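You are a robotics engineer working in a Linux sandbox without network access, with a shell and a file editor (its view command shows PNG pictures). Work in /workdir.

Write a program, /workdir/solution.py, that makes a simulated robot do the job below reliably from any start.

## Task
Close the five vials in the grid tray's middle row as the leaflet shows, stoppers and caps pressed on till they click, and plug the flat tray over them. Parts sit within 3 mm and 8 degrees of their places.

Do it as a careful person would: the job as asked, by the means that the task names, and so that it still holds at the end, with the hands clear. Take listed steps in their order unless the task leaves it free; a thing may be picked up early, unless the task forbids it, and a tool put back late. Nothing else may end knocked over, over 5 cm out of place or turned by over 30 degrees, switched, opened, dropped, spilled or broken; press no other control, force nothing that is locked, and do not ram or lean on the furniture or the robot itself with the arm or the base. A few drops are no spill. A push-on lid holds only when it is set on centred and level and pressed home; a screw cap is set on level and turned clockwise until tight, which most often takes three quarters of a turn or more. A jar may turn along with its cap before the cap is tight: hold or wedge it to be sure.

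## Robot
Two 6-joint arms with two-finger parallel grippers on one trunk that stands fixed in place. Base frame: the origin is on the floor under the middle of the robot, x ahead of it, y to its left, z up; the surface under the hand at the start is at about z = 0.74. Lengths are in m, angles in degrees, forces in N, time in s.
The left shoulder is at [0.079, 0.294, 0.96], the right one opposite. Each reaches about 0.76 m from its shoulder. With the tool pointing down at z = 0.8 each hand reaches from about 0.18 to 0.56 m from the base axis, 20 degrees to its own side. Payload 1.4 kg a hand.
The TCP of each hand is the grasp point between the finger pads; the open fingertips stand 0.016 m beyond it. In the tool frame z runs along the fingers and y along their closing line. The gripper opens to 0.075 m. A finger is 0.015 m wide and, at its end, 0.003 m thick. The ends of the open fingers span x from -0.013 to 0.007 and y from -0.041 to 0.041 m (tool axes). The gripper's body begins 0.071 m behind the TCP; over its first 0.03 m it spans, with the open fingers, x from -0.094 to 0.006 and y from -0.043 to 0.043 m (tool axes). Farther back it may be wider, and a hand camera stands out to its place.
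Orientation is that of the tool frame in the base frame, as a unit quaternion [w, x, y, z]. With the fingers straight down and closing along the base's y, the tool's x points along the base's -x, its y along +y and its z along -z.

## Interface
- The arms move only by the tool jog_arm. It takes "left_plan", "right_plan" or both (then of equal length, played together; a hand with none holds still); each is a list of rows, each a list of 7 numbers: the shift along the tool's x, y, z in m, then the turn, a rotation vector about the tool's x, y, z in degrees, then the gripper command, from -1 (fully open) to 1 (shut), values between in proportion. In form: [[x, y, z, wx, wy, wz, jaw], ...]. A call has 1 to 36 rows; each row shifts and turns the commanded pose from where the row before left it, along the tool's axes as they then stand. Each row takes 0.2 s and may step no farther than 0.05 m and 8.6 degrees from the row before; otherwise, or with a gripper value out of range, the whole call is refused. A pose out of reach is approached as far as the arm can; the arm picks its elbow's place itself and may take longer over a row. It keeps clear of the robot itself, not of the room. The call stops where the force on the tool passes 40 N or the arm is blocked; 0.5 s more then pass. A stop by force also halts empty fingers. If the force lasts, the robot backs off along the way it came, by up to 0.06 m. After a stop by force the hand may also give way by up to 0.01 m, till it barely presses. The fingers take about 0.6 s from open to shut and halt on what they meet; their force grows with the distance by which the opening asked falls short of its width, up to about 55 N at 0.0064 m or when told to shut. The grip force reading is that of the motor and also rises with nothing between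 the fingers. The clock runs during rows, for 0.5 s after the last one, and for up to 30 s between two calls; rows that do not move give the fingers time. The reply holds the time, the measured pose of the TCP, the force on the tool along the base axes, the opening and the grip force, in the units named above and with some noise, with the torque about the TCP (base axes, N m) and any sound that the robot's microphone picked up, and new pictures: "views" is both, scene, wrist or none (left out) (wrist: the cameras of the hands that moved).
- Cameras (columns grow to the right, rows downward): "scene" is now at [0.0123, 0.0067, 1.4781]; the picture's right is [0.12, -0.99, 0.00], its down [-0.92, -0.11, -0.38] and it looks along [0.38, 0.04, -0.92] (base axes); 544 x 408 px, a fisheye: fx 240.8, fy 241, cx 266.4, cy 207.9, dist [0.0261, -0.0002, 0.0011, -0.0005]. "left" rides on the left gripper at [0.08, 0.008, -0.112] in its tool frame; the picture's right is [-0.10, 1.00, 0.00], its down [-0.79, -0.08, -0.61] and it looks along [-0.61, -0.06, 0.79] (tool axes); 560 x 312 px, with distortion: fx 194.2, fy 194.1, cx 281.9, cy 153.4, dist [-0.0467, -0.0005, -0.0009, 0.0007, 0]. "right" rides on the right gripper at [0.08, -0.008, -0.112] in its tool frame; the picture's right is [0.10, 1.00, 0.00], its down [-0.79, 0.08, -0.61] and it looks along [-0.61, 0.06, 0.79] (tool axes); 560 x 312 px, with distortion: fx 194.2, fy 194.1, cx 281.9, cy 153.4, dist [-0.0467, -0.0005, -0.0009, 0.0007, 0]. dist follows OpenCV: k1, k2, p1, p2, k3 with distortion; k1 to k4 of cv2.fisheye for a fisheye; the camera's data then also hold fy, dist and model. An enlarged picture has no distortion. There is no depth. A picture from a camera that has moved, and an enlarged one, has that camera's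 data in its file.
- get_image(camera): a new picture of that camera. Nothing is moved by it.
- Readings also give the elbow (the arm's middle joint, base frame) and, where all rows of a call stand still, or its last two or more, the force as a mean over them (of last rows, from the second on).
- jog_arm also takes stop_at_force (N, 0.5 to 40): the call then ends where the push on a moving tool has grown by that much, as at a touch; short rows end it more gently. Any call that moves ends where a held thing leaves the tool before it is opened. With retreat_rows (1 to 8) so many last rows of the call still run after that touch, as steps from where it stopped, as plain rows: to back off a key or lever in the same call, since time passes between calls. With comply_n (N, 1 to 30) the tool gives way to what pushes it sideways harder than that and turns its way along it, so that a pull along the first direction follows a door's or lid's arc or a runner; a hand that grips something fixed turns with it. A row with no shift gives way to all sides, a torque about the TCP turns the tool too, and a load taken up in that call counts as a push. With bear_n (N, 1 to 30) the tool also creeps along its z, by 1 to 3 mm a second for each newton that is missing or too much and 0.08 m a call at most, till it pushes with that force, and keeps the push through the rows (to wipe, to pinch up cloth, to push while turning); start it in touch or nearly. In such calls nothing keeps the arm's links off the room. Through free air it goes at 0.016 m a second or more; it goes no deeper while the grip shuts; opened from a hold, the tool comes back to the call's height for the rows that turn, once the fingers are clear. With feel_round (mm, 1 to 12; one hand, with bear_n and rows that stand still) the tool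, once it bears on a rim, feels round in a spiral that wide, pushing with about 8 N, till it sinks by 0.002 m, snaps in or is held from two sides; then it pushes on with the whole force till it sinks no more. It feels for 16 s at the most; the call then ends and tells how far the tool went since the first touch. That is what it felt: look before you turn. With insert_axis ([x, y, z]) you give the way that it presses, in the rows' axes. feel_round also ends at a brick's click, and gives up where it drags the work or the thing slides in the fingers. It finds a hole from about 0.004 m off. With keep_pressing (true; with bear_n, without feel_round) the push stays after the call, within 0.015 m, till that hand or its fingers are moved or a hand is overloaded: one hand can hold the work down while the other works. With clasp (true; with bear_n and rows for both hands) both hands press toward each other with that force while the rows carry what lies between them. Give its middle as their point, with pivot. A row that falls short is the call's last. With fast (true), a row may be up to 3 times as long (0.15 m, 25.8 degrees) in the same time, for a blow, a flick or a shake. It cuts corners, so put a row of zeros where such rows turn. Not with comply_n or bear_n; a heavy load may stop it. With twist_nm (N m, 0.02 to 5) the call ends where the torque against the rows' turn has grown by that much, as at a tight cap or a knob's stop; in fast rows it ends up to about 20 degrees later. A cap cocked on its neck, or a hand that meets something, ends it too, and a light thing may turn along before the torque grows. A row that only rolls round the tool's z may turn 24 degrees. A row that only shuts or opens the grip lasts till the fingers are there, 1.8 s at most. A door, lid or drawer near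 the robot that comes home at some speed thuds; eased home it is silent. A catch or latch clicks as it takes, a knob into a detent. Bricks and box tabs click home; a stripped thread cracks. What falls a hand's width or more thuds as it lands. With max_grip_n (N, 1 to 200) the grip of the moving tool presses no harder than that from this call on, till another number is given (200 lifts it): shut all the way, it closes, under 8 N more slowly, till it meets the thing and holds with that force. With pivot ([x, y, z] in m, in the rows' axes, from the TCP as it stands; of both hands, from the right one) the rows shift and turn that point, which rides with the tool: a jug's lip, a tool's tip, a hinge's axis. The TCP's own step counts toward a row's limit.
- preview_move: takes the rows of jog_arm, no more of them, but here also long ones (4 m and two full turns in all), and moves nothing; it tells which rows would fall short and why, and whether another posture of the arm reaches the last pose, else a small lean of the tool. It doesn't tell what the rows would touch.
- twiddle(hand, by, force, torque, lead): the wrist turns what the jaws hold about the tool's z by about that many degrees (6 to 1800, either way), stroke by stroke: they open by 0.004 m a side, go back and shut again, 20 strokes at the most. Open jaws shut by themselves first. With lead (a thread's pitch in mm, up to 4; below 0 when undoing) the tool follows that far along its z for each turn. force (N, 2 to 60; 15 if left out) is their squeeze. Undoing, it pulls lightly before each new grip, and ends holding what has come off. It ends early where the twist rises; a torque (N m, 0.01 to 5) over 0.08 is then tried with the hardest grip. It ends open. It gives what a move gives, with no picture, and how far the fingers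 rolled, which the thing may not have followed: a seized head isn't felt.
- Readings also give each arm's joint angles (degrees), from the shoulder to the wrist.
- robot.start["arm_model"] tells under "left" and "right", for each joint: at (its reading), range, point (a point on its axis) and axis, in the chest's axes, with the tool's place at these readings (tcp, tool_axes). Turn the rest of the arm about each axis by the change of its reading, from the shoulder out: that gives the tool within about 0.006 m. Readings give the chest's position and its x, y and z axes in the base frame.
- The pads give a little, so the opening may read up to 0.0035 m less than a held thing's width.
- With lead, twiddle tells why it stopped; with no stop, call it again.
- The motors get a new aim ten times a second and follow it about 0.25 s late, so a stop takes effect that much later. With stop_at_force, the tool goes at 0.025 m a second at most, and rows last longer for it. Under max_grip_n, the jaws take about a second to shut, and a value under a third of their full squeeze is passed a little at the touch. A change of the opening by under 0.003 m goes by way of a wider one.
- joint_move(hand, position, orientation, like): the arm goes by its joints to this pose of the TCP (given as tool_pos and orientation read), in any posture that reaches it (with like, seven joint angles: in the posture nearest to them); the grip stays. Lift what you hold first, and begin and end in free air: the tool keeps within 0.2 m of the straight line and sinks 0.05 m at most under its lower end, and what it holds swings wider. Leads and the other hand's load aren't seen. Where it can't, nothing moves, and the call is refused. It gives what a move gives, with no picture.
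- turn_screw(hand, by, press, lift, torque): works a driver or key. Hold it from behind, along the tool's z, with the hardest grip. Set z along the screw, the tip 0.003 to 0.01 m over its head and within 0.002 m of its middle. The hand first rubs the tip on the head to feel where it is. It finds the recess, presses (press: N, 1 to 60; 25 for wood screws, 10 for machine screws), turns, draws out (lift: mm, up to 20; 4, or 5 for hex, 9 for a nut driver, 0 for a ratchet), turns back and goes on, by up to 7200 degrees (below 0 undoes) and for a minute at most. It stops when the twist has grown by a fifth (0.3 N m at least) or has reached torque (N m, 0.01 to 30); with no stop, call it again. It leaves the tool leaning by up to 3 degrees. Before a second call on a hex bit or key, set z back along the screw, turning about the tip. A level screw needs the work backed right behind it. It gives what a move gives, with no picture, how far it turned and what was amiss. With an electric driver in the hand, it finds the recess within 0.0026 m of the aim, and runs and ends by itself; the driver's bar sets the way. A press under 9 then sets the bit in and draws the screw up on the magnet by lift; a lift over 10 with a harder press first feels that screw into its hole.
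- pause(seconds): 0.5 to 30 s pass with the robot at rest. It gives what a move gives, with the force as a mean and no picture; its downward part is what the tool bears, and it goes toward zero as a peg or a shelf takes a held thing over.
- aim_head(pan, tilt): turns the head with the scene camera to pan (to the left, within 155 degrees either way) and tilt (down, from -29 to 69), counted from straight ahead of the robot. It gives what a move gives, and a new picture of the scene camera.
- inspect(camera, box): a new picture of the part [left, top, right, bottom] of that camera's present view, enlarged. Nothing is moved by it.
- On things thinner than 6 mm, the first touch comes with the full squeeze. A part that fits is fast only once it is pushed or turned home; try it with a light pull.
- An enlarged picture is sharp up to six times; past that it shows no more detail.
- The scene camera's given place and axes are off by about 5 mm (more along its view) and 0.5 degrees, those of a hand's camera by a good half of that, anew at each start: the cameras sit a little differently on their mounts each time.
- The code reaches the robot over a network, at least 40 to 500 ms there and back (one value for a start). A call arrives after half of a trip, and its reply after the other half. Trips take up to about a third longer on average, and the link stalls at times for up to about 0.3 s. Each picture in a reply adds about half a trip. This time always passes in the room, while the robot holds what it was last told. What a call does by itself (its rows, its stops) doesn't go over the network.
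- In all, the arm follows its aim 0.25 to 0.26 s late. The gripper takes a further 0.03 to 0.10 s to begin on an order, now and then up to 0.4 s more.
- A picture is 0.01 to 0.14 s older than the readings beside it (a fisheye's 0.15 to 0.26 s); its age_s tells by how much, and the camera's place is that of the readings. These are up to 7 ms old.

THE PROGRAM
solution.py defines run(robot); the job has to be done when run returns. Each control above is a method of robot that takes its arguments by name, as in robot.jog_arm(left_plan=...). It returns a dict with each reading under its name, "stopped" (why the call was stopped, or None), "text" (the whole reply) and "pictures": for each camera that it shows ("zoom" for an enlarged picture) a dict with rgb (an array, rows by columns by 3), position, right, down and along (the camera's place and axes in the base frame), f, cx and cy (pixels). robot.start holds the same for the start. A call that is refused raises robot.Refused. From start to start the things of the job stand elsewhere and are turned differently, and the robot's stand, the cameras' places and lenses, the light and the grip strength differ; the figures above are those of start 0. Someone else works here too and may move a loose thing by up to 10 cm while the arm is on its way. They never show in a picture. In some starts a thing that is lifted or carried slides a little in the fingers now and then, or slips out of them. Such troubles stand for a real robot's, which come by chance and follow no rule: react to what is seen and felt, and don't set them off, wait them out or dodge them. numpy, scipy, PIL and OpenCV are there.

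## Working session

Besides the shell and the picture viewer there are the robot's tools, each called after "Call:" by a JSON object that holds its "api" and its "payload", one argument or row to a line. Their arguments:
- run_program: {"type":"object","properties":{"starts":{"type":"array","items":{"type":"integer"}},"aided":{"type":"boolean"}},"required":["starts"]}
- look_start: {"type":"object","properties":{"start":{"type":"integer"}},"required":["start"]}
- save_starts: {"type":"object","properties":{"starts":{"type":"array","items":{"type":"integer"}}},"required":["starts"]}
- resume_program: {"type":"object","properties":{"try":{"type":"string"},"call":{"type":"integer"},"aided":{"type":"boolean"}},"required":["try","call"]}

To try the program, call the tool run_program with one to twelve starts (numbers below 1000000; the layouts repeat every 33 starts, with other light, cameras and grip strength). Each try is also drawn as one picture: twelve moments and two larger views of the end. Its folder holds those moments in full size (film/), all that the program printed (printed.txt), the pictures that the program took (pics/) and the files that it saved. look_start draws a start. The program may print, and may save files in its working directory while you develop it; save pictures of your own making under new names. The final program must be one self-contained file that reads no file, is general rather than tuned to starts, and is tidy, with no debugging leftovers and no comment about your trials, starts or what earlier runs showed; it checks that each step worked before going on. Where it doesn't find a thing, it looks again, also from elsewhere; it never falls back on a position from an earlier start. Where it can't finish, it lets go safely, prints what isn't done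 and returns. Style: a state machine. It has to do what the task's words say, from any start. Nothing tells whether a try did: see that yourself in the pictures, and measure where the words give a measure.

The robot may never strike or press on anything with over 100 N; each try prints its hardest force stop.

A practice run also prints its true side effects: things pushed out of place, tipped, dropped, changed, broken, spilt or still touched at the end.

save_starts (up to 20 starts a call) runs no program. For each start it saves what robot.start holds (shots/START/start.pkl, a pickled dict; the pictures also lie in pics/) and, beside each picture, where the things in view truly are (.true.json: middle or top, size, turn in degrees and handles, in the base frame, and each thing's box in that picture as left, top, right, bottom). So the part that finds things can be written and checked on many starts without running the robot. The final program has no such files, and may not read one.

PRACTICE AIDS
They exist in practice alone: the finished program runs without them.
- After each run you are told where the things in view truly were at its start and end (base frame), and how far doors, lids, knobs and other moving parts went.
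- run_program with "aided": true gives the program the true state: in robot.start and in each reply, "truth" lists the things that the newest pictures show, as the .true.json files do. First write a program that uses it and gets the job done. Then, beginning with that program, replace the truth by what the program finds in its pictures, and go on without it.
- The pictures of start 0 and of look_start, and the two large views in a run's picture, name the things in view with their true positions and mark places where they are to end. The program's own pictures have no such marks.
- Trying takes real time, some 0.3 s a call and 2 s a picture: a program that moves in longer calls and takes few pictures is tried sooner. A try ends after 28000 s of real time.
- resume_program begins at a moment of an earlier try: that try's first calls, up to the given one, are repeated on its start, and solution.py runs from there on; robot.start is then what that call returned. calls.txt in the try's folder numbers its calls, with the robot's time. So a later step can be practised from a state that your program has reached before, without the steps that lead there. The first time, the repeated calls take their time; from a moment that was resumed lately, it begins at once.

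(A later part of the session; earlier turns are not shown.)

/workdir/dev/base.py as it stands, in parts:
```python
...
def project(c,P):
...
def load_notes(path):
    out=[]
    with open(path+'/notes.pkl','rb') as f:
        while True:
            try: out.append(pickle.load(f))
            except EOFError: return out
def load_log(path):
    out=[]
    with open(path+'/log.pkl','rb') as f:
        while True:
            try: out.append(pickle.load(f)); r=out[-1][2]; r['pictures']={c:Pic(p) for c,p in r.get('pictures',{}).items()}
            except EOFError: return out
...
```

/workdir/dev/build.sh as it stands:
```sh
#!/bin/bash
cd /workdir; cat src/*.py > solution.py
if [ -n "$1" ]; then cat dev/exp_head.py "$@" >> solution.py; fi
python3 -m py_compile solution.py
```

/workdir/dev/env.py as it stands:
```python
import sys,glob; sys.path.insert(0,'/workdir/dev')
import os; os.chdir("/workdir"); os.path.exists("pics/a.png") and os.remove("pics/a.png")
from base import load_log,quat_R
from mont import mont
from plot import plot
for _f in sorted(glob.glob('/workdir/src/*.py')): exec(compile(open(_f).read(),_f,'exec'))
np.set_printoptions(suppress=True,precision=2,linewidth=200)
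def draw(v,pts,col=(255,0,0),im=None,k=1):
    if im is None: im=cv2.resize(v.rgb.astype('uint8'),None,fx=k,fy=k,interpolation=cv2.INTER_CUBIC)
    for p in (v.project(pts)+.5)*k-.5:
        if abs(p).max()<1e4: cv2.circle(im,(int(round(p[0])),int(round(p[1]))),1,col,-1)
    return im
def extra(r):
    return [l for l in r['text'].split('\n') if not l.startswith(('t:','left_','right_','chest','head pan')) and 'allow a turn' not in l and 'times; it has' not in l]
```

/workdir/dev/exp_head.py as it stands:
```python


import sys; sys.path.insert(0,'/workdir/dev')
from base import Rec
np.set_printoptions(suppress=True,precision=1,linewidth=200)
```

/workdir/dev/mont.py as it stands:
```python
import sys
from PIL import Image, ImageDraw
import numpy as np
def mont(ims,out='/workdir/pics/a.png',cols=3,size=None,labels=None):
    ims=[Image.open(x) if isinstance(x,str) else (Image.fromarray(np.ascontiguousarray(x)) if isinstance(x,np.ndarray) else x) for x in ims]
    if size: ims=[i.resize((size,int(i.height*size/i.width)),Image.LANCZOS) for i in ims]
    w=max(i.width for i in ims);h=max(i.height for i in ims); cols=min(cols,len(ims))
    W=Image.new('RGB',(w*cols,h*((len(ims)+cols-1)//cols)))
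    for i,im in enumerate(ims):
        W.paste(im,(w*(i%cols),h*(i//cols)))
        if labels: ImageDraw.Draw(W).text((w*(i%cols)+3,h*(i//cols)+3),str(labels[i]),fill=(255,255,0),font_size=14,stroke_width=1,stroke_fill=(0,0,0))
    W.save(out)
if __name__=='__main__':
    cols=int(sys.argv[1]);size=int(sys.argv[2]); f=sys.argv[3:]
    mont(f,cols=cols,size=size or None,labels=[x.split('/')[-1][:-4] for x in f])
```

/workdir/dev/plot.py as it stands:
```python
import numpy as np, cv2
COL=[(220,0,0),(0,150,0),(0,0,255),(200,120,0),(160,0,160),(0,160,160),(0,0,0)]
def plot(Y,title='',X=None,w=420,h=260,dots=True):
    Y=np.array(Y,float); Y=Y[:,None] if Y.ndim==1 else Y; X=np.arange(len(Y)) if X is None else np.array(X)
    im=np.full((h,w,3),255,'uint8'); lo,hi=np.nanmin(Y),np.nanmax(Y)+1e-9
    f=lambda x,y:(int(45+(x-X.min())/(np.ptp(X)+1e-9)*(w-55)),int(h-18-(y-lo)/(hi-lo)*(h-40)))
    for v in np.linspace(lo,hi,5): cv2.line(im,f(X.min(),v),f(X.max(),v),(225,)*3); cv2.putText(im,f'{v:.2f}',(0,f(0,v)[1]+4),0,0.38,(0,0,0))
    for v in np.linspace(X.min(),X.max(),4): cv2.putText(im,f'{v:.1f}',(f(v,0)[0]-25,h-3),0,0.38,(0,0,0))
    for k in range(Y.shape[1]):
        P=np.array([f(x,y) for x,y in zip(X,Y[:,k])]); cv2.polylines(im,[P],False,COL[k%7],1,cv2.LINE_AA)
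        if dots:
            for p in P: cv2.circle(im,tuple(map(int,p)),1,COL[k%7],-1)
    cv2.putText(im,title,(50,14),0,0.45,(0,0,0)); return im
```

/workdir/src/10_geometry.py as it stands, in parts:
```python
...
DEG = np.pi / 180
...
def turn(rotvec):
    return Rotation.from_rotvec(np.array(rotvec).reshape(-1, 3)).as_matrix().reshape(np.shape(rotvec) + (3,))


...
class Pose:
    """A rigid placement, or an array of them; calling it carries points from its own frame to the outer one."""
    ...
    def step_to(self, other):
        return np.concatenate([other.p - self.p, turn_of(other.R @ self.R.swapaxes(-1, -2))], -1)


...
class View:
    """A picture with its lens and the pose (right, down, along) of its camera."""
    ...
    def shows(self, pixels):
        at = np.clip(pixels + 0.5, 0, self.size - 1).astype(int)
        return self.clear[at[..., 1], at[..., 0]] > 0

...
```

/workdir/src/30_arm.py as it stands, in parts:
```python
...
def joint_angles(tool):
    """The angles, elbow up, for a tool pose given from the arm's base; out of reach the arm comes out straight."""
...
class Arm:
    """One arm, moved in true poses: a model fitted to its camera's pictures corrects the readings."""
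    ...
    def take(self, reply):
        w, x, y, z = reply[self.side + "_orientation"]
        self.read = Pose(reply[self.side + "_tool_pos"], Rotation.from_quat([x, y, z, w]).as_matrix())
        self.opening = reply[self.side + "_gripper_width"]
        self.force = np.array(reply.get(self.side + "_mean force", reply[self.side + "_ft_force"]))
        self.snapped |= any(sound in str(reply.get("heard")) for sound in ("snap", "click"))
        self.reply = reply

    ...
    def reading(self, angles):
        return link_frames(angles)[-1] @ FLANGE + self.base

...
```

```bash
cd /workdir
for s in 4 2; do grep -v "see \|lower\|^#\|seen\|^$" runs/016_start$s/printed.txt | cut -c1-170; grep -c lower runs/016_start$s/printed.txt; done; grep "see check" runs/016_start*/printed.txt | cut -d: -f2
```

```text
   plan left seat 2 cost 1.5 part [569.2 403.3 740. ] tilt 0 slant 25 [-4.7  0.  38.7] [ 12.  51. -12.  25.  -1.   1.] [-27.  52. -17.  29.  -0.   0.]
   learn 15.5 [0.2]
   learn 3.4 [0.9 0.5]
   learn 2.1 [0.5 0.5 0.5]
   learn 2.6 [0.8 0.3 0.7 1.1]
   learn 3.7 [0.8 0.2 0.6 1.4 2.5]
   learn 1.7 [0.9 0.6 0.4 1.9 2.3 1.1]
   learn 1.2 [0.9 0.4 0.6 1.6 2.6 1.2 0.7]
   errors [ 0.1 -0.5  0.4  1.  -1.3  2.4 -0.3 -0.2 -0.1 -0.1 -0.4] [11.6 12.9 -0.7] mount [-1.5  0.9  3.4]
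   plan left seat 3 cost 1.5 part [423.5 353.9 740. ] tilt 0 slant 20 [-4.2  0.  38.8] [ 10.  29.  25.  27. -17.  66.] [-24.  51. -16.  33.   0.   0.]
   plan left seat 1 cost 1.6 part [569.1 403.3 740. ] tilt 0 slant 25 [-4.7  0.  38.7] [10. 49. -7. 22.  1. -2.] [-32.  58. -27.  33.  -1.   2.]
   plan left seat 4 cost 1.6 part [383.2 268.7 740. ] tilt 0 slant 15 [-3.4  0.  38.6] [ -8.  23.  37.  18.  10. -40.] [-19.  53. -21.  46. -10.  44.]
   plan right seat 0 cost 1.9 part [323.9 265.3 740. ] tilt 0 slant 40 [-7.1  0.  37.9] [ 66.  64. -32.  16.  -4.   4.] [ 24.  53. -16.  23.  30. -42.]
   learn 24.1 [0.1]
   learn 5.5 [0.5 0.8]
   learn 5.9 [2.3 1.  2.1]
   learn 4.7 [1.5 1.6 1.7 1.2]
   learn 2.0 [2.  1.6 1.9 1.7 0.8]
   learn 1.4 [2.2 1.7 2.4 1.  1.  0.6]
   learn 2.4 [2.1 1.3 3.3 1.1 0.9 0.4 1.6]
   errors [-0.4 -1.   0.2 -3.1 -0.7  1.2 -0.  -0.1 -0.1 -0.1 -0.3] [-12.4  14.8   0.6] mount [0.4 0.9 1.3]
   plan right seat 0 cost 1.9 part [323.9 265.2 740. ] tilt 0 slant 40 [-7.1  0.  37.9] [ 64.  63. -27.  17.  -2.   2.] [ 22.  56. -19.  28.  31. -46.]
   plan left seat 2 cost 2.0 part [300.9 400.6 740. ] tilt 0 slant 20 [-4.2  0.  38.8] [ 26.  15.  48.  28. -18.  94.] [-27.  58. -29.  42.  -8.  25.]
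   plan left seat 3 cost 0.2 part [469.1 257.5 740. ] tilt 0 slant 20 [-4.2  0.  23.3] [-7. 35. 21. 13. -3. 10.] [-22.  53. -26.  50. -15.  50.]
   plan left seat 4 cost 0.2 part [423.6 133.1 740. ] tilt 0 slant 20 [-4.2  0.  23.3] [-28.  35.  21.  15.  11. -29.] [-17.  49. -19.  48. -16.  55.]
   plan left seat 2 cost 0.3 part [429.8 271.2 740. ] tilt 0 slant 25 [-5.2  0.  23.3] [ -1.  33.  24.  26. -23.  76.] [-25.  55. -29.  46. -18.  46.]
   plan left seat 1 cost 0.4 part [542.  343.7 740. ] tilt 0 slant 30 [-5.6  0.  23.1] [  8.  44.   8.  12. -16.  31.] [-28.  57. -32.  42. -21.  42.]
   plan right seat 0 cost 0.4 part [428.2 -60.9 740. ] tilt 0 slant 30 [-5.6  0.  23.1] [ 37.  44.   7.  29. -27.  62.] [ 25.  57. -30.  41.  19. -36.]
   plan left seat 4 cost 0.2 part [344.4  70.8 740. ] tilt 0 slant 20 [-4.1  0.  19.8] [-39.  34.  23.  25. -17.  68.] [-17.  49. -19.  47. -16.  55.]
   plan left seat 3 cost 0.2 part [311.7  -5.1 740. ] tilt 0 slant 20 [-4.1  0.  19.8] [-51.  38.  15.  24. -16.  56.] [-22.  54. -26.  49. -15.  50.]
   plan left seat 2 cost 0.3 part [393.7 -13.7 740. ] tilt 0 slant 25 [-4.9  0.  19.7] [-42.  45.   3.  22. -17.  43.] [-25.  55. -29.  46. -18.  46.]
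   plan left seat 1 cost 0.4 part [361.  -69.2 740. ] tilt 0 slant 30 [-6.   0.  19.6] [-49.  46.   4.  15. -18.  35.] [-28.  57. -32.  42. -21.  42.]
   plan right seat 0 cost 0.4 part [331.1 138.6 740. ] tilt 0 slant 30 [-6.   0.  19.6] [57. 49.  1. 13. -3.  5.] [ 25.  57. -30.  41.  19. -36.]
   plan right seat 0 cost 0.4 part [331.1 138.6 740. ] tilt 0 slant 30 [-6.   0.  19.6] [57. 49.  1. 13. -3.  5.] [ 25.  57. -30.  41.  19. -36.]
[3 3 3 3 3]
END [3 3 3 3 3] False
27
   plan right seat 0 cost 1.8 part [494.2 -20.1 740. ] tilt 0 slant 35 [-6.6  0.  38.3] [ 36.  45.   2.   9. -15.  22.] [ 23.  60. -30.  23.  -2.   2.]
   learn 7.0 [0.1]
   learn 4.1 [1.4 1.2]
   learn 2.7 [0.6 1.4 0.9]
   learn 3.5 [1.6 1.  1.  2.1]
   learn 2.3 [1.8 0.9 0.7 1.8 1.3]
   learn 1.7 [2.  0.8 0.8 1.7 1.7 1. ]
   learn 1.3 [1.8 0.8 0.8 1.8 1.7 1.1 1. ]
   errors [ 0.8 -0.7  0.3  1.1 -2.9 -1.6  0.1 -0.3 -0.1 -0.1 -0.4] [ 2.6  2.6 -0.6] mount [ 4.5 -1.  -2.2]
   plan right seat 0 cost 1.8 part [489.2  84.6 740. ] tilt 0 slant 35 [-6.6  0.  38.3] [ 40.  55. -16.  14.   8.  -6.] [ 22.  60. -27.  21.   1.   4.]
   plan left seat 4 cost 1.7 part [514.5 204.  740. ] tilt 0 slant 35 [-6.6  0.  38.3] [ -8.  37.  17.   4. -18.  28.] [-19.  57. -23.  20.  -0.   1.]
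   learn 7.9 [0.2]
   learn 4.6 [0.5 0.5]
   learn 4.1 [0.3 0.7 2.9]
   learn 5.6 [0.1 0.8 2.6 4.1]
   learn 3.4 [0.4 0.8 3.6 5.2 1.6]
   learn 2.9 [0.6 1.  2.9 6.2 1.7 1.7]
   learn 2.0 [0.7 0.9 2.9 5.6 1.7 1.8 1.1]
calibrate: the left hand's views of the grid tray do not agree
   plan left seat 3 cost 1.9 part [514.5 204.  740. ] tilt 0 slant 35 [-6.6  0.  38.3] [ -9.  36.  20.  -0. -12.  17.] [-22.  61. -32.  24.  -4.   6.]
   learn 5.8 [0.2]
   learn 3.9 [0.9 0.9]
   learn 4.6 [0.4 1.6 1. ]
   learn 1.8 [0.8 0.7 1.4 0.9]
   learn 1.0 [0.7 0.7 1.5 1.  0.6]
   learn 2.8 [0.6 0.8 1.  1.3 0.7 2.4]
   learn 2.5 [1.  0.4 0.8 1.1 1.1 2.1 1.9]
   errors [-0.1 -0.1  0.   5.  -0.6 -4.6 -0.4 -0.3  0.1 -0.1 -0.4] [17.8  6.2 -1.6] mount [-0.7 -1.9  3. ]
   plan left seat 4 cost 1.8 part [448.3 132.  740. ] tilt 0 slant 30 [-5.8  0.  38.6] [-32.  36.  15.  23.  29. -65.] [-20.  58. -26.  22.   1.   4.]
   plan left seat 2 cost 1.9 part [514.5 204.  740. ] tilt 0 slant 35 [-6.6  0.  38.3] [ -5.  40.   9.  18. -31.  65.] [-28.  63. -34.  20.  -1.   6.]
   plan left seat 3 cost 2.5 part [494.3 -20.1 740. ] tilt 0 slant 42 [-7.3  0.  37.7] [-34.  45.   8.  -8. -17.  25.] [-28.  55. -15.   6.  19. -17.]
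   plan left seat 3 cost 2.6 part [438.  208.6 740. ] tilt 0 slant 42 [-7.3  0.  37.7] [-28.  31.  29.  14.  42. -70.] [-28.  55. -15.   6.  19. -17.]
   plan right seat 1 cost 2.5 part [494.3 -20.1 740. ] tilt 0 slant 45 [-7.4  0.  37.4] [ 39.  44.  11.  -4. -24.  32.] [ 30.  61. -25.  12. -19.  25.]
   plan right seat 1 cost 2.7 part [494.2 -20.1 740. ] tilt 0 slant 45 [-7.4  0.  37.4] [ 35.  41.  18. -15.  -8.  13.] [ 30.  61. -25.  12. -19.  25.]
   plan left seat 4 cost 0.6 part [427.2  55.3 740. ] tilt 0 slant 35 [-6.1  0.  22.8] [-28.  39.  17.  11. -30.  62.] [-15.  59. -33.  32. -23.  43.]
   plan right seat 0 cost 0.7 part [361.8  97.  740. ] tilt 0 slant 40 [-6.6  0.  22.4] [ 58.  44.  12.  -1. -21.  33.] [ 17.  58. -29.  23.  23. -24.]
   plan left seat 3 cost 1.0 part [430.  295.9 740. ] tilt 0 slant 35 [-6.1  0.  22.8] [-12.  32.  29.  18.  35. -76.] [-27.  59. -33.  26.  16. -18.]
   plan left seat 2 cost 1.2 part [566.9 202.4 740. ] tilt 0 slant 42 [-6.8  0.  22.2] [ -6.  43.  15. -11. -22.  31.] [-23.  61. -33.  20. -23.  33.]
   plan right seat 1 cost 1.2 part [389.8 204.4 740. ] tilt 0 slant 42 [-6.8  0.  22.2] [ 56.  58. -14.   1.   5.  -1.] [ 29.  61. -33.  21. -17.  25.]
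   plan left seat 4 cost 0.6 part [513.6 149.5 740. ] tilt 0 slant 35 [-6.3  0.  19.3] [-24.  40.  18.  -4.  19. -25.] [-15.  59. -33.  32. -23.  43.]
   plan left seat 3 cost 1.0 part [488.5 -86.5 740. ] tilt 0 slant 42 [-6.9  0.  18.7] [-44.  53.  -2.  -9.   3.   1.] [-17.  62. -36.  29. -32.  48.]
   plan right seat 0 cost 1.1 part [ 665.8 -361.9  740. ] tilt 0 slant 40 [-6.8  0.  18.9] [-11.  65. -28.  15.  21. -22.] [ 16.  62. -36.  31.  29. -34.]
   plan right seat 1 cost 1.4 part [ 461.2 -310.1  740. ] tilt 0 slant 42 [-6.9  0.  18.7] [-14.  34.  31.  -0.  40. -54.] [ 20.  64. -39.  27.  28. -29.]
   plan left seat 2 cost 1.5 part [ 526.6 -174.5  740. ] tilt 0 slant 45 [-7.1  0.  18.4] [-46.  72. -40.   7.  -2.   7.] [-21.  64. -39.  25. -32.  43.]
   plan left seat 2 cost 1.5 part [ 526.6 -174.5  740. ] tilt 0 slant 45 [-7.1  0.  18.4] [-46.  72. -40.   7.  -2.   7.] [-21.  64. -39.  25. -32.  43.]
[3 3 3 3 3]
END [3 3 3 3 3] False
23
    #75 see check sight_part [ 1.3 -1.6  3.9] [ 1.2 -0.7 -0. ] tilt 1.1 0.07 22
    #170 see check sight_part [2.  2.9 0.2] [ 0.2  0.4 -0. ] tilt 0.5 0.1 35
    #225 see check sight_part [ 4.9  0.6 -0. ] [-0.1 -0.2  0. ] tilt 0.2 0.11 38
    #291 see check sight_part [3.1 2.7 0.7] [-1.1  1.9  0. ] tilt 2.1 0.07 26
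    #357 see check sight_part [-0.5 -3.   2.7] [ 1.1 -1.3 -0. ] tilt 1.3 0.06 19
    #424 see check sight_part [-1.4  0.6  3.7] [-0.4  1.   0. ] tilt 1.2 0.42 48
    #484 see check sight_part [2.2 1.9 2. ] [-2.4  3.6  0. ] tilt 4.6 0.24 28
    #592 see check sight_part [ 1.7 -1.9  2.5] [-0.1  1.2  0. ] tilt 1.1 0.86 98
    #652 see check sight_part [0.5 1.6 5.3] [-1.9  0.5  0. ] tilt 2.2 0.36 38
    #710 see check sight_part [-4.4  1.5  5.5] [ 1.  -3.8 -0. ] tilt 3.2 0.5 57
    #754 see check sight_part [ 2.8 -1.7  3.2] [ 0.  -0.1 -0. ] tilt 0.1 0.97 146
    #813 see check sight_part [ 2.6 -1.2  3.8] [-0.2 -0.  -0. ] tilt 0.1 0.79 119
    #873 see check sight_part [1.2 2.8 4.2] [ 0.4 -0.  -0. ] tilt 0.3 0.98 84
    #920 see check sight_part [1.9 3.2 2.9] [ 0.4 -0.1 -0. ] tilt 0.4 0.85 112
    #973 see check sight_part [-6.2 -5.4  3.3] [ 1.8 -4.1  0. ] tilt 4.2 0.35 46
    #71 see check sight_part [ 0.  -3.4 -2.9] [-0.2 -0.6 -0. ] tilt 0.7 0.05 18
    #118 see check sight_part [ 3.8 -5.5 -1.7] [ 1.9 -1.6  0. ] tilt 2.4 0.11 37
    #167 see check sight_part [ 0.5 -1.9  1.7] [ 0.1 -2.   0. ] tilt 2.0 0.15 52
    #241 see check sight_part [-1.6  2.2  2.1] [-0.  -1.6 -0. ] tilt 1.4 0.11 33
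    #290 see check sight_part [-0.1  0.7  2.6] [-0.8 -2.2 -0. ] tilt 2.6 0.13 46
    #346 see check sight_part [ 0.3 -3.9  0.4] [0.2 0.2 0. ] tilt 0.1 0.84 92
    #447 see check sight_part [ 0.8 -3.7  1.3] [ 0.2 -0.2 -0. ] tilt 0.2 0.84 81
    #501 see check sight_part [ 2.4 -0.9  1.4] [1.1 0.  0. ] tilt 1.0 0.86 94
    #605 see check sight_part [ 1.4 -1.5  1.8] [1.1 0.1 0. ] tilt 0.8 0.86 97
    #677 see check sight_part [2.1 2.3 1.5] [-0.9  0.6  0. ] tilt 1.1 0.88 100
    #721 see check sight_part [ 1.6 -0.3  1.1] [-0.3 -0.3  0. ] tilt 0.3 0.97 149
    #780 see check sight_part [ 2.2 -0.2  2.3] [-0.3 -0.3  0. ] tilt 0.5 0.98 150
    #837 see check sight_part [ 2.4 -1.1  1.4] [ 0.4 -0.   0. ] tilt 0.3 0.99 150
    #887 see check sight_part [ 1.2 -3.2  2. ] [ 0.3 -0.1 -0. ] tilt 0.1 0.99 151
    #941 see check sight_part [2.7 0.8 1.7] [-0.1  0.5 -0. ] tilt 0.3 0.99 151
```

View /workdir/runs/016_start2/film.png

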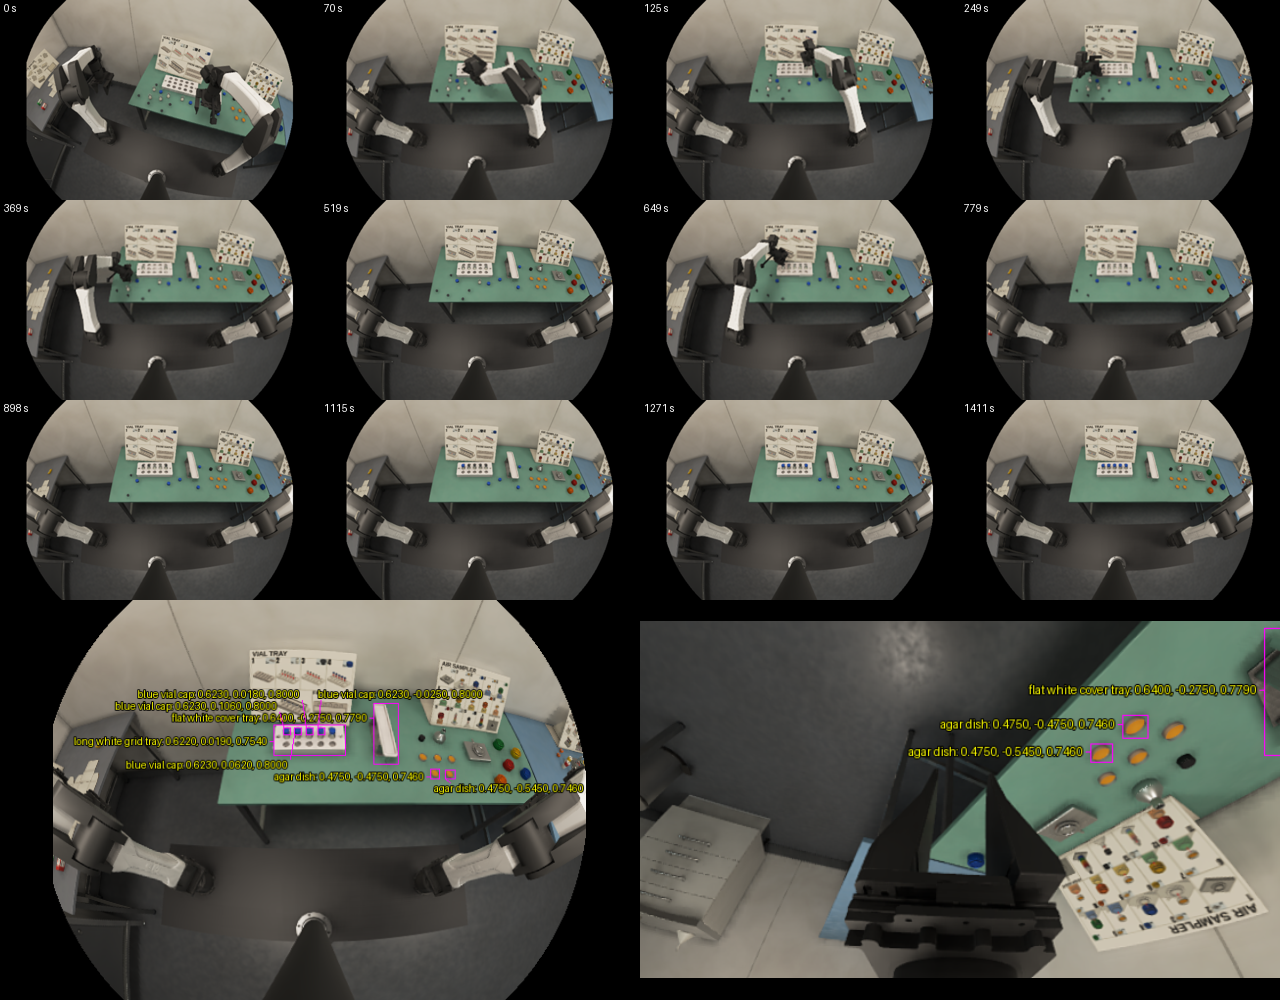

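```bash
cd /workdir && cat > dev/show.py <<'E'
"""show.py RUN filter(s): montage of logged matches. filters: kind=,who=,fn=,n=a-b ; cols=,size=,max="""
from env import *
from base import load_notes
run=sys.argv[1]; o=dict(a.split('=') for a in sys.argv[2:]); L=load_log('runs/'+run); ims=[];lab=[]
for w,d in load_notes('runs/'+run):
    if w!='match' or any(d[k] not in o[k].split(',') for k in ('kind','who','fn') if k in o): continue
    if 'n' in o and not any(int(r.split('-')[0])<=d['n']<=int(r.split('-')[-1]) for r in o['n'].split(',')): continue
    v=View(list(L[d['n']][2]['pictures'].values())[0],Pose(*d['cam'])); im=v.rgb.astype('uint8')
    v.clear=np.unpackbits(d['clear'])[:v.clear.size].reshape(v.clear.shape); ok=v.shows(v.project(d['pts']))
    if 'raw' not in o: draw(v,d['pts'][ok],(255,0,0),im); draw(v,d['pts'][~ok],(255,255,0),im)
    ims.append(im); lab.append(f"{d['n']} {d['who']} {d['share']:.2f}")
m=int(o.get('max',16)); mont(ims[:m],cols=int(o.get('cols',4)),size=int(o.get('size',480)),labels=lab)
E
python3 dev/show.py 016_start2 kind=vial fn=sight_part max=12; grep "lower\|FIT\|PRESS" runs/016_start4/printed.txt | sed -n 1,32p | cut -c1-330; python3 - <<'E'
import sys; sys.path.insert(0,'/workdir/dev')
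from base import *
L=load_log('/workdir/runs/016_start2')
import collections
d=collections.defaultdict(list)
for n,k,r in L[1:]: d[n].append(r['wall'])
print({k:(len(v),round(sum(v))) for k,v in d.items()})
E
```

```text
#47 t=106 FIT vial [0 0 0 0 0]
    lower (1.0 0.0 21.2|3) (-0.3 0.0 19.3|3) (-0.3 0.2 16.9|1) (0.6 0.2 15.6|3) (0.0 0.2 12.8|1) (0.1 0.6 11.5|2) (0.2 0.3 10.0|3) (-0.2 -0.4 7.5|3) (-0.1 -0.3 4.8|0) (0.1 -0.1 2.3|2) (0.9 0.0 1.5|2) (0.6 0.0 -0.5|6) (0.6 0.2 -1.0|10) w 23.7
#94 t=163 FIT vial [0 0 0 1 0]
    lower (-0.7 -0.3 21.0|3) (-0.6 -0.0 19.3|2) (-0.6 -0.0 17.1|3) (-0.6 1.2 14.9|2) (-0.4 0.4 12.7|0) (-0.0 0.4 10.3|0) (0.5 -0.2 9.2|3) (0.2 -0.6 7.6|2) (0.2 0.3 5.3|2) (0.5 0.4 3.4|2) (0.3 -0.5 0.9|3) (0.3 -0.4 0.6|7) (-0.4 -0.9 -0.0|7) (0.3 0.2 -0.5|11) w 23.7
#142 t=220 FIT vial [0 1 0 1 0]
    lower (0.9 0.1 20.8|2) (-1.4 -0.5 17.2|1) (-0.7 -0.2 16.8|1) (-0.4 -0.4 14.1|1) (0.2 -0.0 13.2|0) (0.9 0.0 11.9|2) (0.2 0.3 9.1|2) (0.4 0.4 8.4|2) (0.2 0.4 5.3|2) (0.9 0.5 3.6|2) (0.4 -0.6 3.4|3) (0.1 -0.2 1.3|3) (-0.1 -0.2 -0.1|4) (-0.2 -0.2 -0.6|8) w 22.8
#212 t=335 FIT vial [0 1 0 1 1]
    lower (-1.0 1.3 20.7|1) (-0.1 0.9 20.3|2) (0.8 0.7 18.6|3) (0.6 0.3 17.1|2) (-0.1 0.3 15.1|3) (-0.2 1.1 13.0|3) (-0.3 0.1 9.5|3) (0.5 -0.1 8.6|2) (0.4 -0.2 5.8|2) (0.6 -0.3 3.4|2) (0.1 0.7 1.7|2) (0.3 0.3 -0.1|3) (-0.0 0.8 -0.4|5) (-0.3 1.3 -0.9|8) w 22.5
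#263 t=398 FIT vial [1 1 0 1 1]
    lower (-0.4 -0.0 20.2|-2) (1.1 -0.9 19.9|0) (-0.1 -0.4 17.2|-0) (0.7 -0.6 16.3|2) (0.2 0.3 12.8|-1) (0.1 0.0 11.6|-1) (0.1 -0.1 11.5|2) (1.3 -0.8 10.7|2) (0.2 0.1 7.8|1) (0.2 -0.2 7.0|2) (0.7 0.1 6.2|2) (0.7 0.4 4.5|2) (-0.4 -0.3 1.4|3) (0.1 -0.3 0.1|7) w 23.6
#310 t=455 FIT stopper [1 1 1 1 1]
    lower (-0.8 0.5 13.8|-2) (-0.9 0.8 13.1|0) (-0.9 -0.2 12.2|-0) (-0.2 0.3 11.4|1) (0.6 0.4 11.0|2) (-1.0 -0.4 8.0|2) (-0.2 0.0 7.6|1) (-0.5 -0.5 6.9|5) (-0.3 -1.0 6.6|6) (1.4 -1.0 2.7|4) (1.6 -0.7 1.6|9) w 17.5
#335 t=477 PRESS stopper [1 1 1 1 1]
    lower (0.3 -0.0 9.8|2) (-1.1 0.2 6.4|2) (-0.0 0.7 5.4|2) (-0.3 0.0 2.9|-0) (0.8 -0.3 2.5|3) (1.0 -0.7 0.7|6 snap) w 3.4
#367 t=523 FIT stopper [1 1 1 2 1]
    lower (1.0 -0.4 14.3|3) (-1.8 1.1 9.9|1) (-0.6 0.4 9.4|2) (-0.3 0.3 7.5|1) (0.1 0.2 7.0|4) (-0.1 0.4 6.3|8) w 17.6
    lower (-1.8 0.7 13.1|-1) (-1.0 -0.1 12.4|1) (0.1 -1.1 12.1|1) (1.3 -1.0 11.1|2) (-0.2 -0.2 8.5|2) (-0.1 -0.2 6.6|1) (0.1 -0.7 5.7|4) (0.1 -0.7 5.3|9) w 17.6
    lower (-2.2 0.8 12.6|-1) (-1.8 0.5 12.4|-2) (0.1 0.2 12.7|1) (0.8 0.3 11.5|2) (0.3 0.6 9.8|4) (-0.0 -0.2 8.5|3) (0.3 -0.8 5.9|3) (0.4 -1.0 5.4|8) w 17.6
    lower (0.0 0.1 15.9|1) (-2.0 0.0 13.8|2) (-1.3 -0.1 12.0|1) (-1.2 -0.1 10.5|1) (-0.1 -0.4 9.8|2) (0.4 0.2 7.8|2) (0.3 -0.3 6.5|3) (0.1 0.3 4.0|3) (-0.0 0.1 1.5|1) (-0.1 -0.1 1.0|6) (-0.3 -0.5 0.2|9) (0.1 -0.0 -0.4|13) w 17.6
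#436 t=578 PRESS stopper [1 1 1 2 1]
    lower (0.1 0.3 9.5|2) (-0.4 0.3 7.0|3) (-0.4 -0.1 4.3|2) (-0.1 -0.7 3.3|2) (0.4 -0.2 2.5|3) (0.4 -0.4 0.9|8 snap) w 3.0
#468 t=622 FIT stopper [1 1 1 2 2]
    lower (-0.1 0.6 14.5|2) (0.4 0.2 13.2|2) (0.3 0.2 10.7|2) (0.7 0.3 8.8|2) (0.0 0.5 7.0|4) (0.5 0.8 6.4|8) (0.2 -1.0 5.9|7) (1.1 -0.1 2.2|5) (0.7 -1.1 1.4|9) (2.7 -1.7 1.3|10) w 17.5
#487 t=638 PRESS stopper [1 1 1 2 2]
    lower (0.4 0.2 9.3|1) (-1.0 0.5 7.7|2) (-0.7 -0.2 5.2|-0) (-1.0 0.5 3.0|2) (-0.4 -0.3 1.5|4) (-0.3 -1.5 0.1|8 snap) w 3.5
#523 t=689 FIT stopper [1 1 2 2 2]
    lower (0.2 -0.2 10.5|0) (0.1 0.3 8.7|3) (0.0 -0.6 8.3|5) (-0.0 -0.8 8.0|6) (0.5 0.2 7.1|7) (-0.7 -1.2 7.0|9) (-0.3 -1.5 6.3|11) w 17.6
    lower (-2.1 1.6 10.9|-1) (0.6 0.0 12.4|-1) (0.9 -0.9 11.1|2) (-1.2 0.2 7.8|5) (-0.6 -0.1 7.2|2) (-0.1 0.7 6.7|5) (0.0 0.2 6.6|8) w 17.6
    lower (-1.2 1.1 12.9|0) (-1.0 0.9 11.8|0) (-0.0 0.4 11.3|0) (0.3 -0.4 10.6|1) (0.8 0.2 9.7|2) (0.9 -0.1 7.2|2) (1.3 -0.6 6.1|4) (1.1 -2.2 6.2|7) (1.6 -2.1 5.7|8) w 17.6
    lower (-3.2 1.5 11.7|1) (-1.6 0.6 10.1|0) (-0.5 0.2 8.9|0) (0.3 -0.2 7.9|2) (0.7 -0.3 4.3|1) (2.0 0.1 3.3|5) (2.4 -1.1 2.7|6) (2.1 -1.6 2.5|7) (1.9 -1.7 2.1|8) w 17.6
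#593 t=746 PRESS stopper [1 1 2 2 2]
    lower (0.0 -0.2 9.2|1) (0.5 -0.6 8.8|3) (-0.6 0.3 6.0|1) (-0.9 0.7 4.1|1) (0.1 -0.2 2.3|1) (0.9 -0.9 2.1|3) (1.8 -1.0 0.5|8 snap) w 3.5
{'jog_arm': (660, 662), 'aim_head': (21, 23), 'inspect': (229, 135), 'get_image': (72, 45)}
```

View /workdir/pics/a.png

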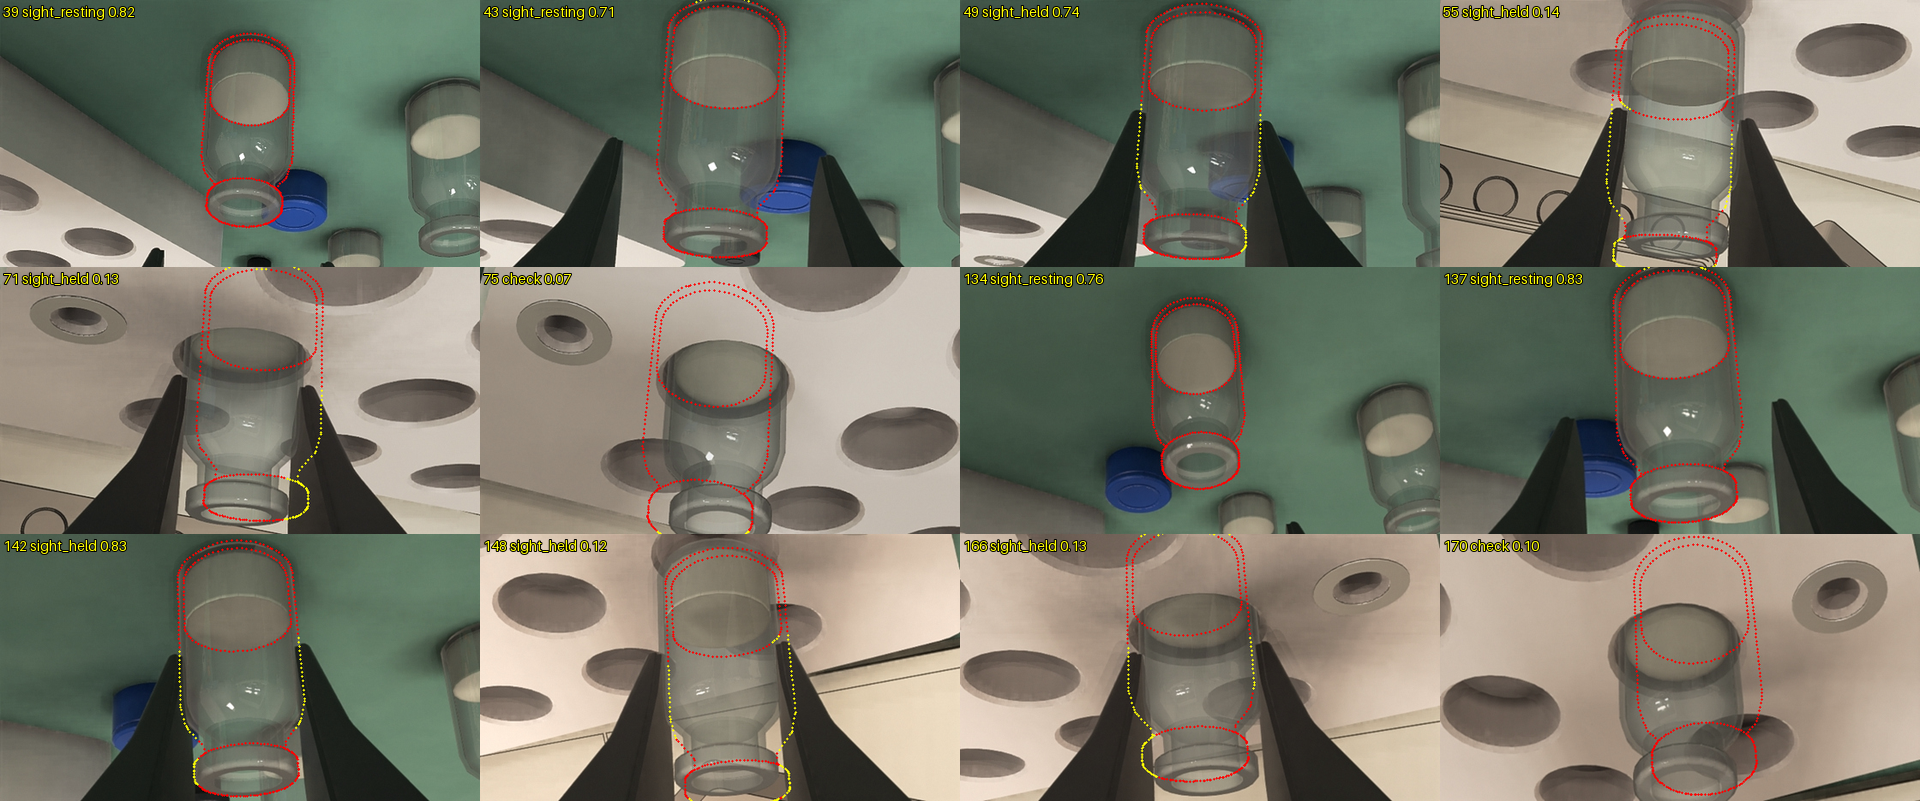

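```bash
cd /workdir && python3 dev/show.py 016_start4 kind=stopper who=sight_held,check n=360-450,520-605 max=20 cols=5 size=400; sed -n '/^#367/,/^#447/p;/^#523/,/^#605/p' runs/016_start4/printed.txt | grep see | cut -c1-110
```

```text
    #369 see fit sight_tray [-0.2 -0.9 -0.2] [-0.1 -0.1 -0. ] tilt 0.1 0.83 172
    #370 see sight_held sight_part [-0.1  0.1  0.1] [-0.3 -0.   0. ] tilt 0.3 0.82 56
    #379 see fit sight_tray [ 0.1  0.3 -1.2] [ 0.   0.2 -0. ] tilt 0.1 0.78 149
    #380 see sight_held sight_part [0.  0.1 0.1] [ 0.3  0.1 -0. ] tilt 0.4 0.96 65
    #383 see fit sight_tray [ 0.2 -0.8  2.8] [-0.1 -0.4  0. ] tilt 0.3 0.85 170
    #384 see sight_held sight_part [-0.1  0.1  0.1] [-0.1  0.   0. ] tilt 0.2 0.96 65
    #396 see fit sight_tray [-0.9 -0.3 -2.2] [ 0.   0.2 -0. ] tilt 0.1 0.83 160
    #397 see sight_held sight_part [0.  0.1 0. ] [ 0.3  0.1 -0. ] tilt 0.3 0.96 65
    #400 see fit sight_tray [1.1 0.6 2.2] [ 0.  -0.2  0.1] tilt 0.3 0.8 160
    #401 see sight_held sight_part [ 0.2  0.2 -0. ] [-0.3 -0.   0. ] tilt 0.2 0.94 64
    #412 see fit sight_tray [-0.9 -0.8 -2.2] [ 0.   0.2 -0.1] tilt 0.1 0.84 159
    #413 see sight_held sight_part [0.  0.1 0. ] [ 0.3  0.1 -0. ] tilt 0.1 0.96 65
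    #416 see fit sight_tray [ 0.5 -0.5  2.3] [-0.  -0.2  0. ] tilt 0.3 0.79 157
    #417 see sight_held sight_part [-0.  -0.   0.1] [-0.2 -0.   0. ] tilt 0.1 0.96 65
    #432 see fit sight_tray [-0.3  1.  -3.4] [ 0.1  0.5 -0.1] tilt 0.2 0.8 149
    #433 see sight_held sight_part [0.  0.2 0.1] [ 0.5  0.1 -0. ] tilt 0.5 0.93 63
    #447 see check sight_part [ 0.8 -3.7  1.3] [ 0.2 -0.2 -0. ] tilt 0.2 0.84 81
    #525 see fit sight_tray [ 0.4  0.6 -0.3] [-0.  -0.2  0. ] tilt 0.4 0.83 153
    #526 see sight_held sight_part [ 0.   0.1 -0. ] [ 0. -0. -0.] tilt 0.7 0.97 74
    #537 see fit sight_tray [-0.2  0.1 -1.3] [0.1 0.1 0. ] tilt 0.3 0.77 141
    #538 see sight_held sight_part [-0.   0.1 -0. ] [ 0.4  0.  -0. ] tilt 1.0 0.99 75
    #541 see fit sight_tray [0.5 0.2 1.8] [ 0.  -0.1  0.1] tilt 0.4 0.77 142
    #542 see sight_held sight_part [0.  0.  0.1] [ 0.3 -0.  -0. ] tilt 0.2 0.99 74
    #551 see fit sight_tray [-0.1  0.1 -1. ] [-0.   0.1  0. ] tilt 0.3 0.77 142
    #552 see sight_held sight_part [-0.   0.1  0. ] [ 0.1 -0.  -0. ] tilt 0.3 1.0 76
    #555 see fit sight_tray [ 0.6 -0.2  2.2] [ 0.  -0.1  0.1] tilt 0.4 0.74 136
    #556 see sight_held sight_part [0. 0. 0.] [ 0.1 -0.  -0. ] tilt 0.4 0.99 75
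    #572 see fit sight_tray [-1.2  0.1 -2.2] [ 0.1  0.3 -0.1] tilt 0.2 0.76 139
    #573 see sight_held sight_part [0.2 0.1 0. ] [ 0.1 -0.  -0. ] tilt 1.5 0.99 74
    #576 see fit sight_tray [ 0.1 -0.6  0.7] [-0.  -0.2 -0.1] tilt 0.3 0.8 147
    #577 see sight_held sight_part [-0.2  0.1 -0. ] [ 0.2  0.  -0. ] tilt 0.3 1.0 75
    #589 see fit sight_tray [-0.3  0.2 -0.9] [-0.1  0.1  0.1] tilt 0.3 0.77 140
    #590 see sight_held sight_part [-0.   0.1  0. ] [ 0. -0. -0.] tilt 0.9 0.88 66
    #605 see check sight_part [ 1.4 -1.5  1.8] [1.1 0.1 0. ] tilt 0.8 0.86 97
```

View /workdir/pics/a.png

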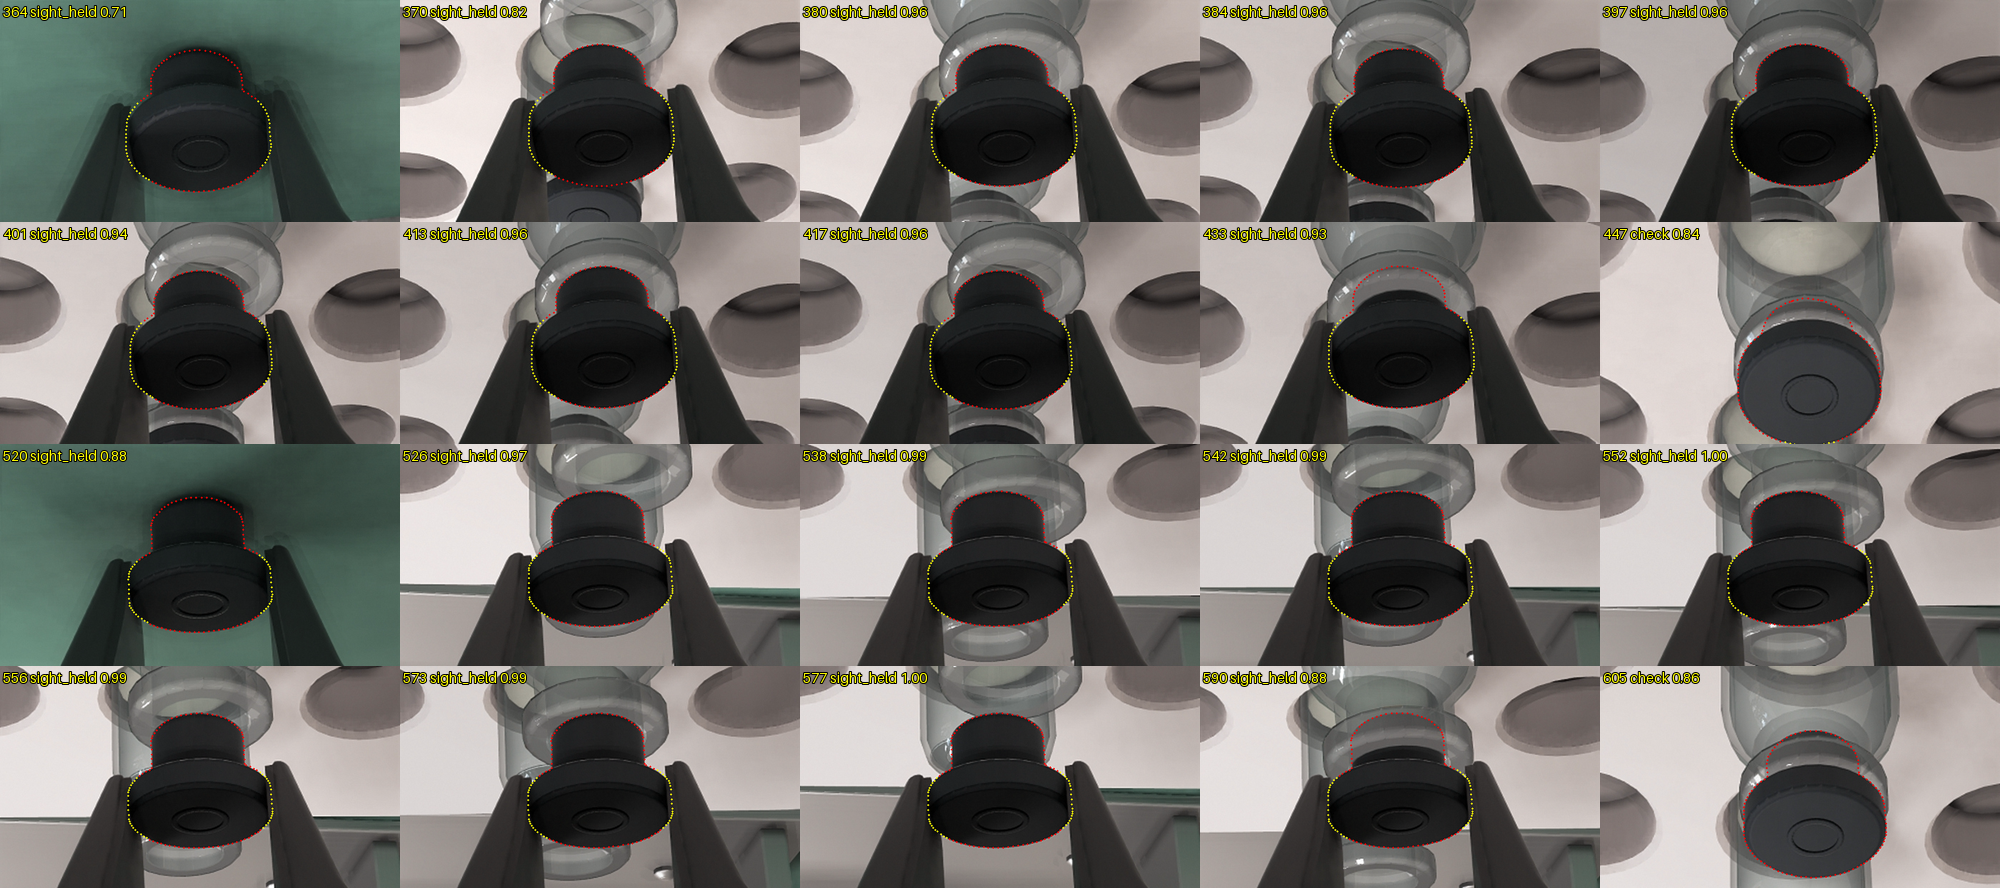

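```bash
cd /workdir && cat > dev/t12.py <<'E'
from env import *
class R: pass
for run in ('016_start4','016_start2'):
  L=load_log('runs/'+run); R.start=L[0][2]
  for h in ('left','right'):
    a=Arm(R,h); aim=a.read; D=[];T=[];S=[];E=[]
    for n,k,r in L[1:]:
        if n!='jog_arm' or h+'_plan' not in k: continue
        for row in k[h+'_plan']: aim=aim@Pose(row[:3],turn(np.array(row[3:6])*DEG))
        a.take(r); q=a.angles; J=np.array([a.reading(q).step_to(a.reading(q+1e-6*e))/1e-6 for e in np.eye(6)])
        D.append(joint_angles(aim+-a.base)-q); T.append(-J@np.r_[r[h+'_ft_force'],r[h+'_wrist_torque']]); S.append(len(k[h+'_plan'])); E.append(a.read.step_to(aim))
    D,T,S,E=map(np.array,(D,T,S,E)); i=np.flatnonzero((S[4:]==1)&(S[:-4]==1)&(S[2:-2]==1)&(S[1:-3]==1)&(S[3:-1]==1)); dD=D[i+4]-D[i]; dT=T[i+4]-T[i]
    print(run,h,len(i),'K',(dD*dT).sum(0)/(dD*dD).sum(0),(dT*dT).sum(0)/(dD*dT).sum(0),'sd torque',T.std(0),'\n   drift',E[::60,:3].T*1e3)
E
python3 dev/t12.py
```

```text
016_start4 left 137 K [ 30.45 115.1  171.53   6.46  -2.14   9.4 ] [ 4543.62  2184.48   895.24 12905.88 -1035.64  1932.01] sd torque [0.36 1.56 1.84 1.3  0.13 0.18] 
   drift [[ 0.87  2.09  2.34  2.36  1.15  2.12  1.5   1.54 -1.06]
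 [ 1.62 -0.84 -1.08  0.98 -1.7  -2.23 -0.54 -1.76 -1.78]
 [ 0.52 -4.02  1.97 -0.03 -0.84 -0.16 -4.05 -1.37 -1.17]]
016_start4 right 32 K [ 48.22 169.13 121.66 127.31  -0.42 -27.35] [ 3826.46  1166.44  1505.7    564.92 -3855.08  -527.03] sd torque [0.41 1.51 1.8  1.24 0.16 0.18] 
   drift [[ 1.07  0.29 -1.98]
 [-2.22 -0.34  0.59]
 [ 1.12 -1.67 -3.52]]
016_start2 left 122 K [ 42.2   95.86 203.75  32.68  -6.76   9.19] [14470.58  2361.51   692.65   536.04  -173.15   625.94] sd torque [0.52 1.83 2.12 1.49 0.23 0.18] 
   drift [[ 0.77  0.44  2.3   0.16  2.71  2.42  1.17]
 [ 1.52  0.91 -0.14  0.58  0.14 -0.31  0.95]
 [ 0.92  3.31 -1.95  0.57 -2.39  1.58 -4.26]]
016_start2 right 79 K [ -9.51 268.14  45.45  27.42  -2.15   9.94] [-37470.     1021.65   3300.69    150.42   -444.52    799.92] sd torque [0.45 2.05 2.19 1.4  0.2  0.16] 
   drift [[  0.27  -1.56  -1.83  -3.89 -10.02]
 [ -1.82  -2.76  -0.57   1.64  -6.1 ]
 [  0.12  -2.23  -2.37  -0.1  -13.59]]
```

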